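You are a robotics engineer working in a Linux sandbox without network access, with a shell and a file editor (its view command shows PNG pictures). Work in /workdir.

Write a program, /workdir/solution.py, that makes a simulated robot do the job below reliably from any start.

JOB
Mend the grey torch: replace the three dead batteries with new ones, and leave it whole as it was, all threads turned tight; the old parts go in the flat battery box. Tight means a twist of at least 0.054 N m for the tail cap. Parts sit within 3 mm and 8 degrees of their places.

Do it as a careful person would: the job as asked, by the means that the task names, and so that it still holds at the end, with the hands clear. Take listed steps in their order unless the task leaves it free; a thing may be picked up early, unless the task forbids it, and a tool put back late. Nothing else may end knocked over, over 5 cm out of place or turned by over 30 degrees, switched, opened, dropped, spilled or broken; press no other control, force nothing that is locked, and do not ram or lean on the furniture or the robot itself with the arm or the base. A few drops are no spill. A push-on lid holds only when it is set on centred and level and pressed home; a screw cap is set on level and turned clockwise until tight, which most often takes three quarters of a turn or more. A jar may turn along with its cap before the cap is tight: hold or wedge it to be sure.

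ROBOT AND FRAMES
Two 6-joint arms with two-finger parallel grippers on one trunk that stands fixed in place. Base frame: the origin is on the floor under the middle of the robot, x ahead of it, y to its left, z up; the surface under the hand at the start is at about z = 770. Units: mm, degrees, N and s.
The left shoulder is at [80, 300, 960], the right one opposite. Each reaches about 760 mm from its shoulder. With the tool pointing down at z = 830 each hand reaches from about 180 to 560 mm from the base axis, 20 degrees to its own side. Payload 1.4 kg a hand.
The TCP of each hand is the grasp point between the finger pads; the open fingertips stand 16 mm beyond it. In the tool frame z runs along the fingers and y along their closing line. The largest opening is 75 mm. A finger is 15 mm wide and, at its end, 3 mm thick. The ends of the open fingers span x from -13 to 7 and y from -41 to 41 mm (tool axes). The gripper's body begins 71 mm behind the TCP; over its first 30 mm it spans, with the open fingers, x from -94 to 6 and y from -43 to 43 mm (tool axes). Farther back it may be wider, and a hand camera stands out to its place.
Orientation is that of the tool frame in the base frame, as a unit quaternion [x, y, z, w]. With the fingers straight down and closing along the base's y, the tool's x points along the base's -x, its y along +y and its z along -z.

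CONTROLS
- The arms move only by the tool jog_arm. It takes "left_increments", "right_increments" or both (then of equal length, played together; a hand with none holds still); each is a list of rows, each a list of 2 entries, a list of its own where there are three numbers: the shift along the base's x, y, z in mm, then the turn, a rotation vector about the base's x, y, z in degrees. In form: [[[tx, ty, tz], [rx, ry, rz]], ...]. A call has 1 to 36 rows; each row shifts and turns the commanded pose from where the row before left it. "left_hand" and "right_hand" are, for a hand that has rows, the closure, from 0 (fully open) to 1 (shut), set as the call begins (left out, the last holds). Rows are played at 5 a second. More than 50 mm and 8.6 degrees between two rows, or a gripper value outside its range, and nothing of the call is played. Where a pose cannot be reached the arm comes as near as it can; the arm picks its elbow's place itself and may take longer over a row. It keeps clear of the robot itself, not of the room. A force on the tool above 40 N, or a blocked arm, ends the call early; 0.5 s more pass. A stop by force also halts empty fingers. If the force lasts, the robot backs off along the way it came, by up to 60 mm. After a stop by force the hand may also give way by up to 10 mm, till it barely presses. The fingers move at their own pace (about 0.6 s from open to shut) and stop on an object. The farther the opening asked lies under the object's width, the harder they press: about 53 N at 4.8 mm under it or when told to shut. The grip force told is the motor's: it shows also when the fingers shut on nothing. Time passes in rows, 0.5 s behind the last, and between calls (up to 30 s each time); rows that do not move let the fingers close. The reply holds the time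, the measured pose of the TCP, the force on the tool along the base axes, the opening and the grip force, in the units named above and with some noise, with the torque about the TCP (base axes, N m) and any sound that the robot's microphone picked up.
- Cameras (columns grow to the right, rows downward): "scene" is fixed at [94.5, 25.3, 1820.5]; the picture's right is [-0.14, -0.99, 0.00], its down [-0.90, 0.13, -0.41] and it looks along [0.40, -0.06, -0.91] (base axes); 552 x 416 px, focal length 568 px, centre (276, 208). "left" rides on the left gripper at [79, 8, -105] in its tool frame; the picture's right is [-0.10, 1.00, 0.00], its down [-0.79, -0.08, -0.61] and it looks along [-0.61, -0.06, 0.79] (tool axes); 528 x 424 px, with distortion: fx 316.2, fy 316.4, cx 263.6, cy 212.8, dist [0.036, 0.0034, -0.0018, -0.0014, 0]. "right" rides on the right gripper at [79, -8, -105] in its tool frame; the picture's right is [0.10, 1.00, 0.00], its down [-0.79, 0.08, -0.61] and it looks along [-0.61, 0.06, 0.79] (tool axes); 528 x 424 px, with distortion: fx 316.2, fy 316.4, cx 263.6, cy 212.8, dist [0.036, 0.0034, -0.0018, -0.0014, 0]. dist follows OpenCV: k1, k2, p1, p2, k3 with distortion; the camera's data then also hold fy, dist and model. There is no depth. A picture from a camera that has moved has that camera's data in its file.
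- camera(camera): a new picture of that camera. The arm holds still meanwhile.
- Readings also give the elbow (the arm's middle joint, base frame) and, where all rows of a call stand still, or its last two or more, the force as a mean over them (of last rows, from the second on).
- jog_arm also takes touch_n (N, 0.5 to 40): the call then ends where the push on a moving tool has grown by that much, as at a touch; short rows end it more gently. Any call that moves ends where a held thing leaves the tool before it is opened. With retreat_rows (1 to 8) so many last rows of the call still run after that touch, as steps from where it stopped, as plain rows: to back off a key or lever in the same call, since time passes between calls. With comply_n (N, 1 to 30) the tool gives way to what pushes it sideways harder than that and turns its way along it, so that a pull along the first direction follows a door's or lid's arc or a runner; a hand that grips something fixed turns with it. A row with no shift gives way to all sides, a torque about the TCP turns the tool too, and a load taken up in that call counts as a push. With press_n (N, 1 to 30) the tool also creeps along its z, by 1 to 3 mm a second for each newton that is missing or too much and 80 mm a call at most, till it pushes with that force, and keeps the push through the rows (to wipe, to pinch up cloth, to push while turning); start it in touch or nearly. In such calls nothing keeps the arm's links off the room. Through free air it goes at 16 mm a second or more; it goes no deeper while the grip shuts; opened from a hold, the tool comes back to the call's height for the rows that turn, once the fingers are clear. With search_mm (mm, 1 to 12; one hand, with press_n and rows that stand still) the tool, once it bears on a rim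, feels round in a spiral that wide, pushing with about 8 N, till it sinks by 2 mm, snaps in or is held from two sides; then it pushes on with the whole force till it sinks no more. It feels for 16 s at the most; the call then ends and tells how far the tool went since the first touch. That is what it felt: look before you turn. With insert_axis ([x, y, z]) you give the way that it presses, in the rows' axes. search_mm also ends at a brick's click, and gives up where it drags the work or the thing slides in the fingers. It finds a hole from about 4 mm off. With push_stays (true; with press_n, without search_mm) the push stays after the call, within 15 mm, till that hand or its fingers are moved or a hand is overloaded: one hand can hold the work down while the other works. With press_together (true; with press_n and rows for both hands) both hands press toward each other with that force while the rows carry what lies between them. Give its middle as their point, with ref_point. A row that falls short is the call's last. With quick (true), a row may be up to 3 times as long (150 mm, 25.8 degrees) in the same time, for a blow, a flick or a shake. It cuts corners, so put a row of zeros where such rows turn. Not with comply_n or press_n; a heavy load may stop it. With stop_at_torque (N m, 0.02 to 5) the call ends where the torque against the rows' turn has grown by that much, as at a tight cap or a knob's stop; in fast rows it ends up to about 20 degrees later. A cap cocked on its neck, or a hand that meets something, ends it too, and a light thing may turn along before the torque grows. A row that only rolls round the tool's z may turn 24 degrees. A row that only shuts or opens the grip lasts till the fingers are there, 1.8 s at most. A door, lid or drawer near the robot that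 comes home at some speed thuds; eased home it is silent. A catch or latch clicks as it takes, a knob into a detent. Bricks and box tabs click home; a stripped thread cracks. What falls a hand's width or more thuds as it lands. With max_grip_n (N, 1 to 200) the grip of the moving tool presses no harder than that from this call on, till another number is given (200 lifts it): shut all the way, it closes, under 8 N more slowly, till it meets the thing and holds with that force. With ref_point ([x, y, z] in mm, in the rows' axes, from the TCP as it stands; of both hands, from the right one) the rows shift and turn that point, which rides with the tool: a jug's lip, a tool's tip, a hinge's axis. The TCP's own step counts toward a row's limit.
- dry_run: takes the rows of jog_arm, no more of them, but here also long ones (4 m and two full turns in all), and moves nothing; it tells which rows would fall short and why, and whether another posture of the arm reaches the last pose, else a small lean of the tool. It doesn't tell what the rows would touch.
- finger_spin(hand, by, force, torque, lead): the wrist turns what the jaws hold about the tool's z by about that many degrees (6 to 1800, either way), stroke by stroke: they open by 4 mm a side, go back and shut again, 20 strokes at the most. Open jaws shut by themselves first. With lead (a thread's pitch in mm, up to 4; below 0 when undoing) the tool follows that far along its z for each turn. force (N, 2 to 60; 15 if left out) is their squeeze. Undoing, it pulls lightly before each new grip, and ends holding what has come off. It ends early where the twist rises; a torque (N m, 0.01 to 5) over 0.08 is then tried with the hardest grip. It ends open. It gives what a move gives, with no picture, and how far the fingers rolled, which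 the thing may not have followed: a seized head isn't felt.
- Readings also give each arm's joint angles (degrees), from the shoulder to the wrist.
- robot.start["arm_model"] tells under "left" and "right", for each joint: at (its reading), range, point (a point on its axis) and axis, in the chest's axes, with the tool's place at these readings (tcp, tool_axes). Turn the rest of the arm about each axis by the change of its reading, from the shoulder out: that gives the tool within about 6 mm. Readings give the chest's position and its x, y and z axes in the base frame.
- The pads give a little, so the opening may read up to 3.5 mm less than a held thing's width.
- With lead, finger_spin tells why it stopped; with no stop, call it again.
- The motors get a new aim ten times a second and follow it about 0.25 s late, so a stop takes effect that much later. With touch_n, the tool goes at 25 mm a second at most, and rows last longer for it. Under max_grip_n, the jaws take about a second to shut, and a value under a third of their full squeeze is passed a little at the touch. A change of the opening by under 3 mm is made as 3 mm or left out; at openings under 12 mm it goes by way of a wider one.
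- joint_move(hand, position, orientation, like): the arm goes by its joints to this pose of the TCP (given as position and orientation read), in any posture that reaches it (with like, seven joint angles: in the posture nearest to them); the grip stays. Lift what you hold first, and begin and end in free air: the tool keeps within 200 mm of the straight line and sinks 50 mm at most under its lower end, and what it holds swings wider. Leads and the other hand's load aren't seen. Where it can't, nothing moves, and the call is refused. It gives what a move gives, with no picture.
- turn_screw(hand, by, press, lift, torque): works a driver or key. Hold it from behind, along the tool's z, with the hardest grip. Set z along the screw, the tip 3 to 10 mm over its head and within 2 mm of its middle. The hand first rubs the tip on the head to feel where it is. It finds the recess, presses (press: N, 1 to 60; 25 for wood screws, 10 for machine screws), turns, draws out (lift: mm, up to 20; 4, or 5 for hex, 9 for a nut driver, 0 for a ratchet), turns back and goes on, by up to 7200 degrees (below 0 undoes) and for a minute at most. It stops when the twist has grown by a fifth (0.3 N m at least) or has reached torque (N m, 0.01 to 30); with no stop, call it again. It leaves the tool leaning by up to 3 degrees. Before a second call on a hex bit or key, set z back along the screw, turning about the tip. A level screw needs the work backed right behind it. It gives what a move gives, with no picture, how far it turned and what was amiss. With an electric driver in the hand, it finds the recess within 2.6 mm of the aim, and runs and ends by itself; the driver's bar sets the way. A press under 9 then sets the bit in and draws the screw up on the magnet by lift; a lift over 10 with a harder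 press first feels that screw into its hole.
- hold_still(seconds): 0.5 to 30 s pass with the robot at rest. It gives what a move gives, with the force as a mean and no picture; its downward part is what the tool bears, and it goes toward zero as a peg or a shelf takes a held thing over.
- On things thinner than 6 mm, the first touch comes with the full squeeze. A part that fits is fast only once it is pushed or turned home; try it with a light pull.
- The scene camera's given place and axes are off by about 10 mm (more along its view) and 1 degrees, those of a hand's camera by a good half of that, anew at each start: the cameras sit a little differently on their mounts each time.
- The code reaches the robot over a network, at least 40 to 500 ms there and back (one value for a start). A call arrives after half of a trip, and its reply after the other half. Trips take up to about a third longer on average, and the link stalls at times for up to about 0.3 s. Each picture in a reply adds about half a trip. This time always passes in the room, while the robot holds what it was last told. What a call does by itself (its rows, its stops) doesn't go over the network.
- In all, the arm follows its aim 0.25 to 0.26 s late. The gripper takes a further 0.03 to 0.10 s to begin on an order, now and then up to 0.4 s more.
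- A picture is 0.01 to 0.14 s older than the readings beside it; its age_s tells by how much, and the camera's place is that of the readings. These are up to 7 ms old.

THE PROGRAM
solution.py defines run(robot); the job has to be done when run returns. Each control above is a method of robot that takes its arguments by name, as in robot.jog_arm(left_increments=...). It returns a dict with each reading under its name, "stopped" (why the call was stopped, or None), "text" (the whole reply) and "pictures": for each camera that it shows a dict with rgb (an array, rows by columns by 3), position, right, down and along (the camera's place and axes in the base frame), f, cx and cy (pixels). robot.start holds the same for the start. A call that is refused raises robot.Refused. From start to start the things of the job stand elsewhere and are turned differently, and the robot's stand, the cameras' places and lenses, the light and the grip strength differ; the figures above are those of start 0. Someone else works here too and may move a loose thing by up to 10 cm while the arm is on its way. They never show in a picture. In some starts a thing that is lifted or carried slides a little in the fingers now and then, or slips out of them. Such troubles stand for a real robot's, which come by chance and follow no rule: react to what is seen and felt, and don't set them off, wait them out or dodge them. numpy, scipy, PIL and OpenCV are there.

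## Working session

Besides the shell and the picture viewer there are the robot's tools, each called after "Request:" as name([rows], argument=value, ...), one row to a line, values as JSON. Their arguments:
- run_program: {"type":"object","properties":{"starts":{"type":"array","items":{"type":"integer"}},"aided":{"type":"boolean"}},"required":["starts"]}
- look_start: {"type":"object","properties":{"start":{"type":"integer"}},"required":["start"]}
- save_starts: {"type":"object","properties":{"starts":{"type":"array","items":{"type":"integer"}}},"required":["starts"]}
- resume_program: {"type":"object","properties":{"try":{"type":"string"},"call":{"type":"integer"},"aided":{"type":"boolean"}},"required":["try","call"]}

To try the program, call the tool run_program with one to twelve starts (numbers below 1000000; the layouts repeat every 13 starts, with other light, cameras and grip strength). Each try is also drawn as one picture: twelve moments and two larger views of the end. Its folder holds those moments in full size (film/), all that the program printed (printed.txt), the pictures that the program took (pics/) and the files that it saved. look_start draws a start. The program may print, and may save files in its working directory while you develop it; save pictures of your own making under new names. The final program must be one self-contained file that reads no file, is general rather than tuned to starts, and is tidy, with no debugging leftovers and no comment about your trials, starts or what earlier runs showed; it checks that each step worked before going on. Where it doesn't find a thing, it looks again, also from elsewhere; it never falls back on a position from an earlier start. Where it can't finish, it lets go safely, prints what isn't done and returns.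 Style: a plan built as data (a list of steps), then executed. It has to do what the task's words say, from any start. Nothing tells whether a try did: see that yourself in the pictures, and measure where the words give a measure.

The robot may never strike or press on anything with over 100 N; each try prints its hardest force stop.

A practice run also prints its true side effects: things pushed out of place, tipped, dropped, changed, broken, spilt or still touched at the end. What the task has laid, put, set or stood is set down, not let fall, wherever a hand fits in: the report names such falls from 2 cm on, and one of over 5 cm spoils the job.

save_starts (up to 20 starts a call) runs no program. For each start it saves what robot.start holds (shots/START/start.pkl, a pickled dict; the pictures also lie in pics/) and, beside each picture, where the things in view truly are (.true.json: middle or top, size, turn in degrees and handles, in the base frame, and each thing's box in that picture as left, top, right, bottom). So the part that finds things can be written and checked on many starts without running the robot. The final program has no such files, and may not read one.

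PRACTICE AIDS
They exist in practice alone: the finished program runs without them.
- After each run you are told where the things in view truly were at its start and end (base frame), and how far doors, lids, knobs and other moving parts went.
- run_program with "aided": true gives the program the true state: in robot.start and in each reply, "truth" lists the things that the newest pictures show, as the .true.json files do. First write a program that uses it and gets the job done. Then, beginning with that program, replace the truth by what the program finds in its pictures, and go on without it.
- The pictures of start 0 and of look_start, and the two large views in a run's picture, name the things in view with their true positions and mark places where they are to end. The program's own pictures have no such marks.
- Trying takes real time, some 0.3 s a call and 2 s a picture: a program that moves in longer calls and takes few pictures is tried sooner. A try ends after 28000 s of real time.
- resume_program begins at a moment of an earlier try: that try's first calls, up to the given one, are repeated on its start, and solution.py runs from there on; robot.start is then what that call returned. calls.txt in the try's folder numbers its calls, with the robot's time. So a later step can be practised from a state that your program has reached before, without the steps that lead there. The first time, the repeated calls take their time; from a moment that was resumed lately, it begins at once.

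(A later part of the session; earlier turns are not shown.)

```bash
cd /workdir && wc -l src/*.py && ls runs | tail -15
```

```text
   135 src/10_geometry.py
   288 src/20_arm.py
    89 src/30_view.py
   169 src/40_calibrate.py
   284 src/45_shapes.py
   166 src/50_room.py
   120 src/55_things.py
    74 src/60_robot.py
   136 src/62_motion.py
   322 src/64_handling.py
   504 src/70_job.py
    59 src/80_plan.py
  2346 total
038_start3
039_start3
040_start3
041_start3
042_start3
043_start3
044_start13
044_start14
044_start15
044_start17
044_start18
044_start20
044_start21
044_start23
044_start25
```

```bash
cd /workdir && cat src/20_arm.py
```

```text
# ---------------------------------------------------------------- the arms

JOINTS = [0, 1, 3, 4, 5, 6]                                # the third entry is no real joint
BAND = np.array([0.22, 0.2, 0.32, 0.42, 0.52, 0.5])         # lead that overcomes friction,
DRAG = np.array([0, 0.085, 0.09, 0.45, 0.3, 0])             # and more of it per N m of weight
WRIST = np.array([0, 0, 0, 1, 1, 1])
SUBSETS = grid(*[(0, 1)] * 6)[1:]
BACKLASH = np.array([0.165, 0.05, 0.02, 0.02, 0.06, 0.05])
FLEX = np.array([0, 0.043, 0.033, 0.29, 0.89, 0])          # degrees per N m of weight
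STIFFNESS = np.radians([80, 80, 80, 10, 10, 10])           # N m per degree
TIP = 16.0                                                 # from the TCP to the fingertips
WRIST_CENTRE = np.array([-44.0, 0, -166.2])                 # in the tool frame
STILL = [[0.0, 0.0, 0.0], [0.0, 0.0, 0.0]]
# Balls (x, y, z, radius) in the tool frame that fill the hand, and one finger at no opening.
HAND_BALLS = np.vstack([grid([-76, -44, -12], [-26, 26], [-89], [23]),
                        grid([-88, 0], [-38, 0, 38], [-77], [10]),
                        [[-44, 0, -125, 38], [-44, 0, -166, 45], [86, 0, -114, 38],
                         [35, 0, -115, 22]]])
FINGER_BALLS = np.array([[2, 1.5, 12.5, 3.5], [-5, 1.5, 12.5, 3.5], [2, 2.5, 3, 4], [-12, 2.5, 3, 4],
                         [1, 3.5, -8, 5], [-21, 3, -8, 5], [-1, 5, -21, 7], [-31, 4, -21, 7],
                         [-3, 9, -39, 11], [-43, 7, -39, 10], [-6, 12, -58, 14], [-58, 9, -58, 12]])


def finger_balls(width):
    finger = FINGER_BALLS + [0, width / 2, 0, 0]
    return np.vstack([finger, finger * [1, -1, 1, 1]])


class Arm:
    """Kinematics, calibration and friction-aware motion of one arm."""

    def __init__(self, call, start, side):
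        self.call, self.side, self.other = call, side, None
        self.sign = 1 if side == "left" else -1
        model, chest = start["arm_model"][side], np.array(start["chest position"])
        self.zero = np.array(model["at"])[JOINTS]
        self.limits = np.array(model["range"])[JOINTS].T
        self.pivots = np.array(model["point"])[JOINTS] + chest
        self.axes = unit(np.array(model["axis"])[JOINTS])
        self.twists = np.zeros((6, 4, 4))
        self.twists[:, :3, :3] = np.cross(np.eye(3), self.axes[:, None])
        self.twists[:, :3, 3] = np.cross(self.pivots, self.axes)
        self.tool = frame(model["tcp"] + chest, model["tool_axes"][2], model["tool_axes"][0])
        self.base = np.eye(4)              # from the readings' frame to the true one
        self.offset = np.zeros(6)          # true joint angles less the read ones
        self.roughness = np.ones(6)        # the friction band's width, against the usual one
        self.bias = np.zeros(6)            # the middle of that band
        self.lash = np.zeros(6)            # the side on which the gears bear, -1 to 1
        self.q = np.array(start[side + "_joint angles"])[JOINTS]
        self.read(start)
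        self.command = self.first_q = self.q
        self.read_mount = inv(self.forward(self.q)) @ camera_pose(start["pictures"][side])
        self.mount = self.read_mount
        self.ground = np.zeros(3, np.float32)      # the table top's tone in this camera
        self.load, self.held_width = None, 0       # the thing in the fingers, and their opening

    # -- kinematics

    def links(self, q):
        """How each link has moved from the model's pose; q may hold many postures."""
        change = np.radians(np.asarray(q) - self.zero)[..., None, None]
        links = (np.eye(4) + np.sin(change) * self.twists
                 + (1 - np.cos(change)) * (self.twists @ self.twists))
        total = self.base
        for joint in range(6):
            total = links[..., joint, :, :] = total @ links[..., joint, :, :]
        return links

    def forward(self, q):
        return self.links(q)[..., 5, :, :] @ self.tool

    def skeleton(self, q):
        """The tool's pose, and each joint's pivot and axis."""
        links = self.links(q)
        pivots, axes = (np.einsum("...nij,nj->...ni", links[..., :3, :3], vectors)
                        for vectors in (self.pivots, self.axes))
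        return links[..., 5, :, :] @ self.tool, pivots + links[..., :3, 3], axes

    def jacobian(self, q):
        tool, pivots, axes = self.skeleton(q)
        return tool, np.vstack([np.radians(np.cross(axes, tool[:3, 3] - pivots)).T, axes.T])

    def weight(self, q):
        """Rough torque of the arm's own weight on each joint."""
        tool, pivots, axes = self.skeleton(q)
        centres = np.vstack([(pivots[:-1] + pivots[1:]) / 2, carry(tool, [-44, 0, -100])])
        loads = -np.array([0, 15, 10, 4.4, 3.9, 6.9])[:, None] * EZ / 1000
        return np.array([np.cross(centres[j:] - pivots[j], loads[j:]).sum(0) @ axes[j]
                         for j in range(6)])

    def adjust(self, offset, seat):
        """Take joint offsets and the base's misplacement. The readings are zeroed on the
        TCP in the first pose, so there the wrist's offsets only turn the tool."""
        self.offset, self.base = offset.copy(), np.eye(4)
        wrist = gap(self.forward(self.first_q), self.forward(self.first_q + offset * WRIST))
        foot = pose(self.pivots[0])
        self.base = moved(moved(foot, wrist[:3]), seat) @ inv(foot)

    def error(self, q, lash):
        return self.offset + FLEX * self.weight(q) - BACKLASH * lash

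    @property
    def at(self):
        """The true pose of the tool."""
        return self.forward(self.true_q)

    @property
    def true_q(self):
        return self.q + self.error(self.q, self.lash)

    def rough_inverse(self, goal):
        """Closed form for a yaw joint, three pitch joints and two wrist axes that meet.
        Places in the arm's plane are complex numbers: height + i * radius."""
        tool, pivots, _ = self.skeleton(np.zeros(6))
        tool, goal = inv(self.base) @ tool, inv(self.base) @ goal
        pivots = np.vstack([carry(inv(self.base), pivots[:4]), carry(tool, WRIST_CENTRE)])
        shoulder, upper, fore, last = np.diff(pivots[:, 2] + 1j * pivots[:, 0])
        x, y, z = np.moveaxis(carry(goal, WRIST_CENTRE) - pivots[0], -1, 0)
        yaw = np.arctan2(y, x)
        r = turn(np.degrees(-yaw)[..., None] * EZ) @ goal[..., :3, :3] @ tool[:3, :3].T
        pitch = np.arctan2(-self.sign * r[..., 0, 1], -self.sign * r[..., 2, 1])
        roll = np.arctan2(-self.sign * r[..., 1, 0], self.sign * r[..., 1, 2])
        span = z + 1j * np.hypot(x, y) - shoulder - last * np.exp(1j * pitch)
        bend = (abs(span) ** 2 - abs(upper) ** 2 - abs(fore) ** 2) / abs(2 * upper * fore)
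        elbow = np.where(abs(bend) < 1, np.arccos(np.clip(bend, -1, 1)), 1 - bend)
        elbow = elbow - np.angle(fore / upper)
        lift = np.angle(span / (upper + fore * np.exp(1j * elbow)))
        return wrap(np.degrees(np.stack([-self.sign * yaw, lift, elbow, pitch - lift - elbow,
                                         np.arccos(np.clip(r[..., 1, 1], -1, 1)), roll], -1)))

    def inverse(self, goal):
        """The joint angles that give a pose, or each of many."""
        q = self.rough_inverse(goal)
        return q + np.clip(q - self.rough_inverse(self.forward(q)), -1, 1)

    def margin(self, q):
        """How far the nearest joint is from its end, or the elbow from being stretched."""
        read = q - self.offset
        return np.minimum(np.minimum(read - self.limits[0], self.limits[1] - read).min(-1),
                          q[..., 2] - 25)

    def solve(self, goal):
        q = self.inverse(goal)
        if np.min(self.margin(q)) < -3:
            raise Trouble(f"the {self.side} hand cannot reach that far")
        return q

    def balls(self, q, width, load):
        """Balls that fill the arm and hand, and those of the fingers with their load."""
        tool, pivots, axes = self.skeleton(q)
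        forearm = np.insert(np.linspace(pivots[..., 2, :], pivots[..., 3, :], 6, axis=-2), 3, 42, -1)
        motor = np.insert(pivots[..., 4:5, :] + 25 * self.sign * axes[..., 4:5, :], 3, 38, -1)
        tips = finger_balls(width)
        if load is not None:
            tips = np.vstack([tips, place_balls(load.grip, load.shape.balls)])
        return (np.concatenate([forearm, motor, place_balls(tool, HAND_BALLS)], -2),
                place_balls(tool, tips))

    # -- readings and motion

    def read(self, reply):
        """Take in a reply; the finer position reading sharpens the joint angles."""
        q = np.array(reply[self.side + "_joint angles"])[JOINTS]
        tool, jacobian = self.jacobian(q)
        shift, miss = jacobian[:3], carry(self.base, reply[self.side + "_position"]) - tool[:3, 3]
        q = q + shift.T @ np.linalg.solve(shift @ shift.T + 4 * np.eye(3), miss)
        self.lash = np.clip(self.lash + (q - self.q) / np.maximum(BACKLASH, 0.1), -1, 1)
        self.q = q
        self.width = reply[self.side + "_grip_width"]
        self.force = np.array(reply[self.side + "_wrist_force"])
        self.moment = np.array(reply[self.side + "_moment"])

    def rows(self, commands):
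        """The rows that lead through joint commands."""
        rows, last = [], self.forward(self.command)
        for command in commands:
            self.command = np.clip(command, self.limits[0] + 1, self.limits[1] - 1)
            tool = self.forward(self.command)
            step, last = gap(tool, last), tool
            parts = int(max(norm(step[:3]) / 45, norm(step[3:]) / 8.4)) + 1
            rows += [(step.reshape(2, 3) @ self.base[:3, :3] / parts).tolist()] * parts
        return rows

    def play(self, commands, rest=1, others=(), **options):
        """Run through joint commands; others are commands for the other arm meanwhile."""
        rows = {self: self.rows(commands)}
        if len(others):
            rows[self.other] = self.other.rows(others)
        count = max(map(len, rows.values())) + rest
        for first in range(0, count, 36):
            for arm in rows:
                padded = rows[arm] + [STILL] * (count - len(rows[arm]))
                options[arm.side + "_increments"] = padded[first:first + 36]
            reply = self.call("jog_arm", **options)
            if reply["stopped"] or "out of reach" in reply["text"]:
                for arm in rows:
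                    arm.command = arm.q
                raise Trouble(reply["stopped"] or f"the {self.side} hand fell short")
        for arm in self, self.other:
            if arm.load is not None and arm.width < arm.held_width - 5:
                raise Trouble(f"the {arm.load.name} has slipped")

    def strain(self, q, force, point):
        """The lead of the joints' commands with which the tool exerts a force at a point."""
        tool, jacobian = self.jacobian(q)
        moment = np.cross(point - tool[:3, 3], force) / 1000
        return jacobian.T @ np.r_[np.degrees(force) / 1000, moment] / STIFFNESS

    def band(self, q):
        return self.roughness * (BAND + DRAG * np.abs(self.weight(q)))

    def leading(self, path):
        """Commands for a run through true joint angles: each joint is led by its friction."""
        commands, last, lean = [], self.true_q, np.zeros(6)
        for q in path:
            band = self.band(q)
            lean = np.clip(lean + 4 * (q - last) / band, -1, 1)
            self.bias = self.bias * np.exp(-norm(q - last) / 100)
            commands.append(q - self.error(q, self.lash) + self.bias + band * lean)
            last = q
        return commands

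    def follow(self, path, rest=1):
        self.play(self.leading(path), rest)

    def learn(self, before):
        """Correct the friction band from how the joints have come to rest in free air."""
        lag, motion, band = self.command - self.q - self.bias, self.q - before, self.band(self.q)
        slid = np.abs(motion) > 0.12
        way = np.sign(np.where(slid, motion, lag))
        surprise = (lag - way * band) * np.where(slid, lag * way > 0, np.abs(lag) > band)
        self.bias = np.clip(self.bias + 0.45 * surprise, -1.5, 1.5)
        self.roughness = np.clip(self.roughness + 0.08 * way * surprise / band, 0.6, 1.6)

    def line(self, goals, pace=25.0):
        """True joint angles along the straight ways from pose to pose, pace mm apart."""
        tools = [self.at]
        for goal in goals:
            start, step = tools[-1], gap(goal, tools[-1])
            count = int(max(norm(step[:3]) / pace, norm(step[3:]) / min(7.5, pace))) + 1
            tools += [moved(start, step * share) for share in np.arange(1, count + 1) / count]
        return list(self.solve(np.array(tools[1:])))

    def swing(self, goal_q, start=None):
        """True joint angles along the straight way in joint space."""
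        q = self.true_q if start is None else start
        count = int(norm((goal_q - q) * [1.3, 1.3, 1.3, 1, 1, 1]) / 7) + 1
        return list(np.linspace(q, goal_q, count + 1)[1:])

    def settle(self, goal, within, tries=10):
        """Creep up on a pose. Joints land a little at random, so few are moved at a time."""
        slack = max(1.3, within)
        scale = np.repeat([1 / within, 1 / slack], 3)
        for count in range(tries):
            tool, jacobian = self.jacobian(self.true_q)
            miss, jacobian = gap(goal, tool) * scale, jacobian * scale[:, None]
            if norm(miss.reshape(2, 3)).max() < 1 + (count / 8) ** 2:
                return
            used = jacobian * SUBSETS[:, None]
            steps = np.linalg.solve(used.transpose(0, 2, 1) @ used + 0.02 / slack ** 2 * np.eye(6),
                                    (miss @ used)[..., None])[..., 0] * SUBSETS
            scatter = 0.1 ** 2 * (used ** 2).sum((1, 2))
            step = steps[(norm(miss - steps @ jacobian.T) ** 2 + scatter).argmin()]
            before = self.q
            self.play([self.q + self.bias + step + np.sign(step) * (self.band(self.q) - 0.08)])
            self.learn(before)
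        print("  unsettled", TAP.n, gap(goal, self.at))  #D

    def go(self, goal, within=None, pace=25.0):
        self.follow(self.line([goal], pace), rest=2)
        if within:
            self.settle(goal, within)

    def back_off(self, distance):
        """Draw the hand straight back, as far as the joints allow."""
        path = self.inverse(back(self.at, np.linspace(0, distance, distance // 8 + 2)))
        self.follow(path[np.minimum.accumulate(self.margin(path)) > -3][1:], 2)

    def jaws(self, width, force=200):
        """Open the fingers to a width, or shut them with a force. Returns the opening."""
        self.play([], 2, max_grip_n=force, **{self.side + "_hand": 1 - width / 75})
        return self.width

    def look(self):
        picture = self.call("camera", camera=self.side)["pictures"][self.side]
        return View(picture, self)
```

```bash
cd /workdir && cat src/62_motion.py src/55_things.py
```

```text
    # -- keeping clear

    def clearance(self, postures, width=None, touched=None):
        """The room left around arms in the given postures, many at once. With touched, a list
        of things that are worked on, the fingers may meet those, the table and each other."""
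        balls = [arm.balls(q, arm.width if width is None or arm.load else width, arm.load)
                 for arm, q in postures.items()]
        resting = [place_balls(thing.at, thing.shape.balls) for thing in self.things
                   if thing.holder is None and thing not in (touched or [])]
        gaps = []
        for (body, tips), q in zip(balls, postures.values()):
            for part in (body, tips) if np.ndim(q) > 1 else ():
                gaps.append((self.room.distance(part[..., :3]) - part[..., 3]).min(-1))
                gaps += [ball_gap(part, np.vstack(resting))] if resting else []
                if part is body or touched is None:
                    gaps.append((part[..., 2] - part[..., 3]).min(-1) - self.room.top)
        if len(balls) == 2:
            pairs = list(itertools.product(*balls))
            gaps += [ball_gap(*pair) for pair in (pairs if touched is None else pairs[:3])]
        return np.min(gaps, 0)

    def choose(self, ranges, lay_out, width, touched, what):
        """The values within ranges that suit best.

        lay_out(*values) gives, for many values at once, a cost and a list of moments, each
        a dict of tool poses by arm. All moments have to be in reach and clear."""
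        def rate(values):
            cost, moments = lay_out(*values.T)
            moments = [{arm: arm.inverse(tool) for arm, tool in each.items()} for each in moments]
            margin = np.min([arm.margin(q) for each in moments for arm, q in each.items()], 0)
            way = sum(norm(q - arm.q) for arm, q in moments[0].items())
            cost = cost + shortfall(margin, 3, 14) + way / 300
            total = np.full(len(values), np.inf)
            for batch in np.array_split(np.argsort(cost), len(values) // 100):
                if cost[batch[0]] < np.sort(total)[9]:
                    room = np.min([self.clearance({arm: q[batch] for arm, q in each.items()},
                                                  width, touched) for each in moments], 0)
                    total[batch] = cost[batch] + shortfall(room, 1, 16)
            return total

        (low, high), random = np.array(ranges, float).T, self.random
        values = random.uniform(low, high, (min(200 * 3 ** len(ranges), 12000), len(ranges)))
        for scatter in (0.08, 0.05, 0.025, 0.012, 0):
            total = rate(values)
            best = values[np.argsort(total)[:10]]
            nearby = best + scatter * (high - low) * random.normal(size=(40,) + best.shape)
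            values = np.clip(np.vstack([best, *nearby]), low, high)
        print("  choose", what, best[0], round(total.min(), 2))  #D
        globals()["WHY"] = lambda v=best[0]: explain(self, lay_out, v, width, touched)  #D
        if total.min() >= UNFIT:
            WHY()  #D
            raise OutOfReach(f"there is no room or reach to {what}")
        return best[0]

    def travel(self, arm, goal):
        """Go to a pose through free air, by way of other postures where need be."""
        def route(*stops):
            stops = [start, *stops, end]
            return np.array([q for a, b in zip(stops, stops[1:]) for q in [a] + arm.swing(b, a)])

        def mouth_up(path):
            tools = arm.forward(path)
            axes = (tools @ arm.load.grip)[:, :3, 2]
            lifts = np.maximum(angle(axes, EZ) - 86, 0)[:, None] * unit(np.cross(axes, EZ))
            return arm.inverse(pose(tools[:, :3, 3], turn(lifts) @ tools[:, :3, :3]))

        def is_free(path, ample):
            path = np.linspace(path[:-1], path[1:], 3, axis=1).reshape(-1, 6)
            room = self.clearance({arm: path, arm.other: arm.other.true_q})
            way = np.r_[0, np.cumsum(norm(np.diff(path, axis=0)))]
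            needed = np.minimum(room[0] + 0.7 * way, room[-1] + 0.7 * (way[-1] - way))
            return (room + 2 > np.minimum(needed, ample)).all() and arm.margin(path).min() > -3

        start, end, random = arm.true_q, arm.solve(goal), self.random
        escapes = [[arm.inverse(moved(back(tool, away), [0, arm.sign * aside, rise]))
                    for away, aside, rise in grid([0, 40], [0, 50], [0, 40, 90])]
                   for tool in (arm.at, goal)]
        paths = [route()] + [route(*stops) for stops in itertools.product(*escapes)]
        for scatter in np.linspace(8, 30, 500):
            middle = random.normal(random.dirichlet([1, 1, 1]) @ [start, end, HOME], scatter)
            paths.append(route(random.choice(escapes[0]), middle, random.choice(escapes[1])))
        paths.sort(key=len)
        spills = arm.load is not None and arm.load.spills
        path = next((path for ample in (22, 6) for path in (map(mouth_up, paths) if spills else paths)
                     if is_free(path, ample)), None)
        if path is None:
            print("    way", start.round(), end.round(), self.clearance({arm: route(), arm.other: arm.other.true_q}).round())  #D
            raise Trouble(f"the {arm.side} hand finds no free way")
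        arm.follow(path[1:], 3)

    def make_way(self, arm, *goals):
        """Take an arm out of the way of the other one, which is to take the given poses."""
        def gaps(q):
            mine = np.concatenate(arm.balls(q, arm.width, arm.load), -2)
            return np.array([ball_gap(balls, busy.reshape(-1, 4)) for balls in mine])

        busy = np.hstack(arm.other.balls(arm.other.inverse(np.array(goals)), 50, arm.other.load))
        if gaps(arm.true_q[None]) > 45:
            return
        if arm.load is None:
            return self.travel(arm, arm.forward(HOME))

        def aside(x, y, z, yaw):
            return pose(np.stack([x, y, z], -1), turn(np.multiply.outer(yaw, EZ)) @ arm.at[:3, :3])

        def lay_out(*values):
            tool = aside(*values)
            return (shortfall(gaps(arm.inverse(tool)), 45, 60) + self.room.peril(tool[:, :3, 3])
                    + norm(tool[:, :3, 3] - arm.at[:3, 3]) / 200), [{arm: tool}]

        self.travel(arm, aside(*self.choose([(200, 480), (-350, 350), (850, 980), (-60, 60)],
                                            lay_out, None, None, "make way")))

    def tilt_together(self, about, degrees):
        """Turn both hands as one, so that the z axis of the pose about rises, and back again."""
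        left, right = self.arms
        middle, start, relative = pose(about[:3, 3]), right.at, inv(right.at) @ left.at
        for share in 0.33, 0.67, 1, 0.67, 0.33, 0:
            tilt = spin(share * degrees * unit(np.cross(about[:3, 2], EZ)))
            goal = middle @ tilt @ inv(middle) @ start
            path = right.line([goal], 4)
            left.play(left.leading(left.solve(right.forward(path) @ relative)), 2,
                      right.leading(path))
            print("  tilt", TAP.n, gap(inv(right.at) @ left.at, relative))  #D
            left.settle(right.at @ relative, 2.5)

    def press(self, force, point, rows=3):
        """Have the left hand push on what the right one holds, and that one push back."""
        left, right = (np.linspace(arm.command, arm.q + arm.bias
                                   + arm.strain(arm.true_q, arm.sign * force, point), rows + 1)[1:]
                       for arm in self.arms)
        self.left.play(left, 2, right)

    def relax(self):
        self.press(np.zeros(3), np.zeros(3), 1)

# ---------------------------------------------------------------- the things of the job

class Thing:
    """A loose part. Its z axis points to the torch's tail, or to a cell's plus end.

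    likeness tells how to spot it. It is always set down so that the arm taker can lift it
    again with the grasp usual."""

    def __init__(self, name, shape, likeness, taker, usual):
        self.name, self.shape, self.likeness = name, shape, likeness
        self.taker, self.usual = taker, usual
        self.place = None                  # its pose, while it rests
        self.holder = self.grasp = None    # the arm that holds it, and how
        self.grip = None                   # its pose in that arm's tool,
        self.sighted = None                # and the same as the other hand last saw it
        self.doubt = 360                   # how far it may be turned about its axis unseen
        self.spills = False                # whether its z axis must never point down

    @property
    def at(self):
        return self.place if self.holder is None else self.holder.at @ self.sighted

    def seen_at(self, where):
        self.place = where
        if self.holder is not None:
            self.sighted = inv(self.holder.at) @ where

    def squared(self):
        """Its grip, centred and squared as the fingers make it."""
        axis = self.grip[:3, 2]
        axis = axis * (EY if abs(axis[1]) > 0.7 else 1 - EY)
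        return frame(self.grip[:3, 3] * (1 - EY), axis, self.grip[:3, 0])

    def pass_to(self, arm):
        """Note that an arm, or none, holds it from now on."""
        self.place = self.at
        if self.holder is not None:
            self.holder.load = None
        self.holder = arm
        if arm is not None:
            arm.load, arm.held_width, self.grip = self, arm.width, inv(arm.at) @ self.place
            self.grip = self.sighted = self.squared()
        self.doubt = np.hypot(self.doubt, 12)


class Grasp:
    """A way to hold a round thing, at any turn about its axis.

    The point of the axis at the height along lies depth beyond the TCP. At a pitch of 0 the
    axis points along the tool's x, and at 90 to the wrist; pitches holds the ranges allowed."""

    def __init__(self, along, depth, pitches, opening, width, force, within=0.8):
        self.along, self.depth, self.pitches = along, depth, np.array(pitches, float)
        self.opening, self.width, self.force, self.within = opening, width, force, within

    def pitch(self, share):
        index, rest = np.divmod(np.minimum(share, 0.999) * len(self.pitches), 1)
        low, high = self.pitches[np.int_(index)].T
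        return low + rest * (high - low)

    def grip(self, share):
        """The thing's pose in the tool; share (0 to 1) picks one of the pitches."""
        return back(frame([-0.4, 0, self.depth], heading(0, -self.pitch(share)), EY), self.along)


class EndGrasp(Grasp):
    """A grasp with a finger on each end."""

    def grip(self, share):
        return frame([-1.5, 0, self.depth], heading(self.pitch(share)), EZ)


class EitherWay(Grasp):
    """A grasp for a thing whose ends are alike: along counts toward the camera's side."""

    def grip(self, share):
        return back(super().grip(share), -2 * self.along * (self.pitch(share) > 90))


def twirl(degrees):
    return spin(np.multiply.outer(degrees, EZ))


def placed(x, y, z, bearing, elevation):
    """A round thing's pose, given by its place and the heading of its axis."""
    place = np.stack(np.broadcast_arrays(x, y, z), -1)
    return frame(place, heading(bearing, elevation), heading(bearing + 90))


def aim(where, grip, swivel):
    """The tool's pose for a grip on a round thing. The swivel about the thing's axis is
    counted from where the fingers point down or, at an upright thing, ahead."""
    around = frame(where[..., :3, 3], where[..., :3, 2],
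                   np.where(np.abs(where[..., 2:3, 2]) > 0.95, EX, -EZ))
    return around @ twirl(swivel - azimuth(grip[..., 2, :3] + 0.2 * grip[..., 0, :3])) @ inv(grip)


def facing(grip):
    """The same grip on a round thing, but with its x axis toward the wrist."""
    return frame(grip[..., :3, 3], grip[..., :3, 2], -EZ)


def raised(a, height):
    return pose(np.multiply.outer(height, EZ)) @ a


END_OVER_END = spin(180 * EX)
BY_TAIL = Grasp(43, 0, [(40, 95)], 56, 27.5, 45, within=1)
BY_BARREL = Grasp(6, 6, [(0, 0)], 50, 27.5, 50, within=1)
BY_CAP = Grasp(3.5, TIP, [(90, 90)], 46, 27.5, 30)
BY_ENDS = EndGrasp(0, 7, [(90, 90), (-90, -90)], 72, 52.8, 45)
BY_WAIST = Grasp(7, 9, [(180, 180)], 42, 20.5, 35, within=1)
BY_TOP = Grasp(8, 13.5, [(25, 37), (143, 155)], 28, 9.4, 30)
BY_MIDDLE = Grasp(-7, 14, [(0, 0), (180, 180)], 24, 9, 50)
BY_NEAR_END = EitherWay(12, 13.5, [(20, 30), (200, 210)], 24, 9.4, 30)
BY_FAR_END = EitherWay(-12, 13.5, [(12, 26), (192, 206)], 24, 9.4, 30)
FROM_SLOT = Grasp(0, 15, [(0, 0), (180, 180)], 15, 8.6, 200)
UPRIGHT = (BY_TAIL, BY_CAP)                # the grasps for things that stand
```

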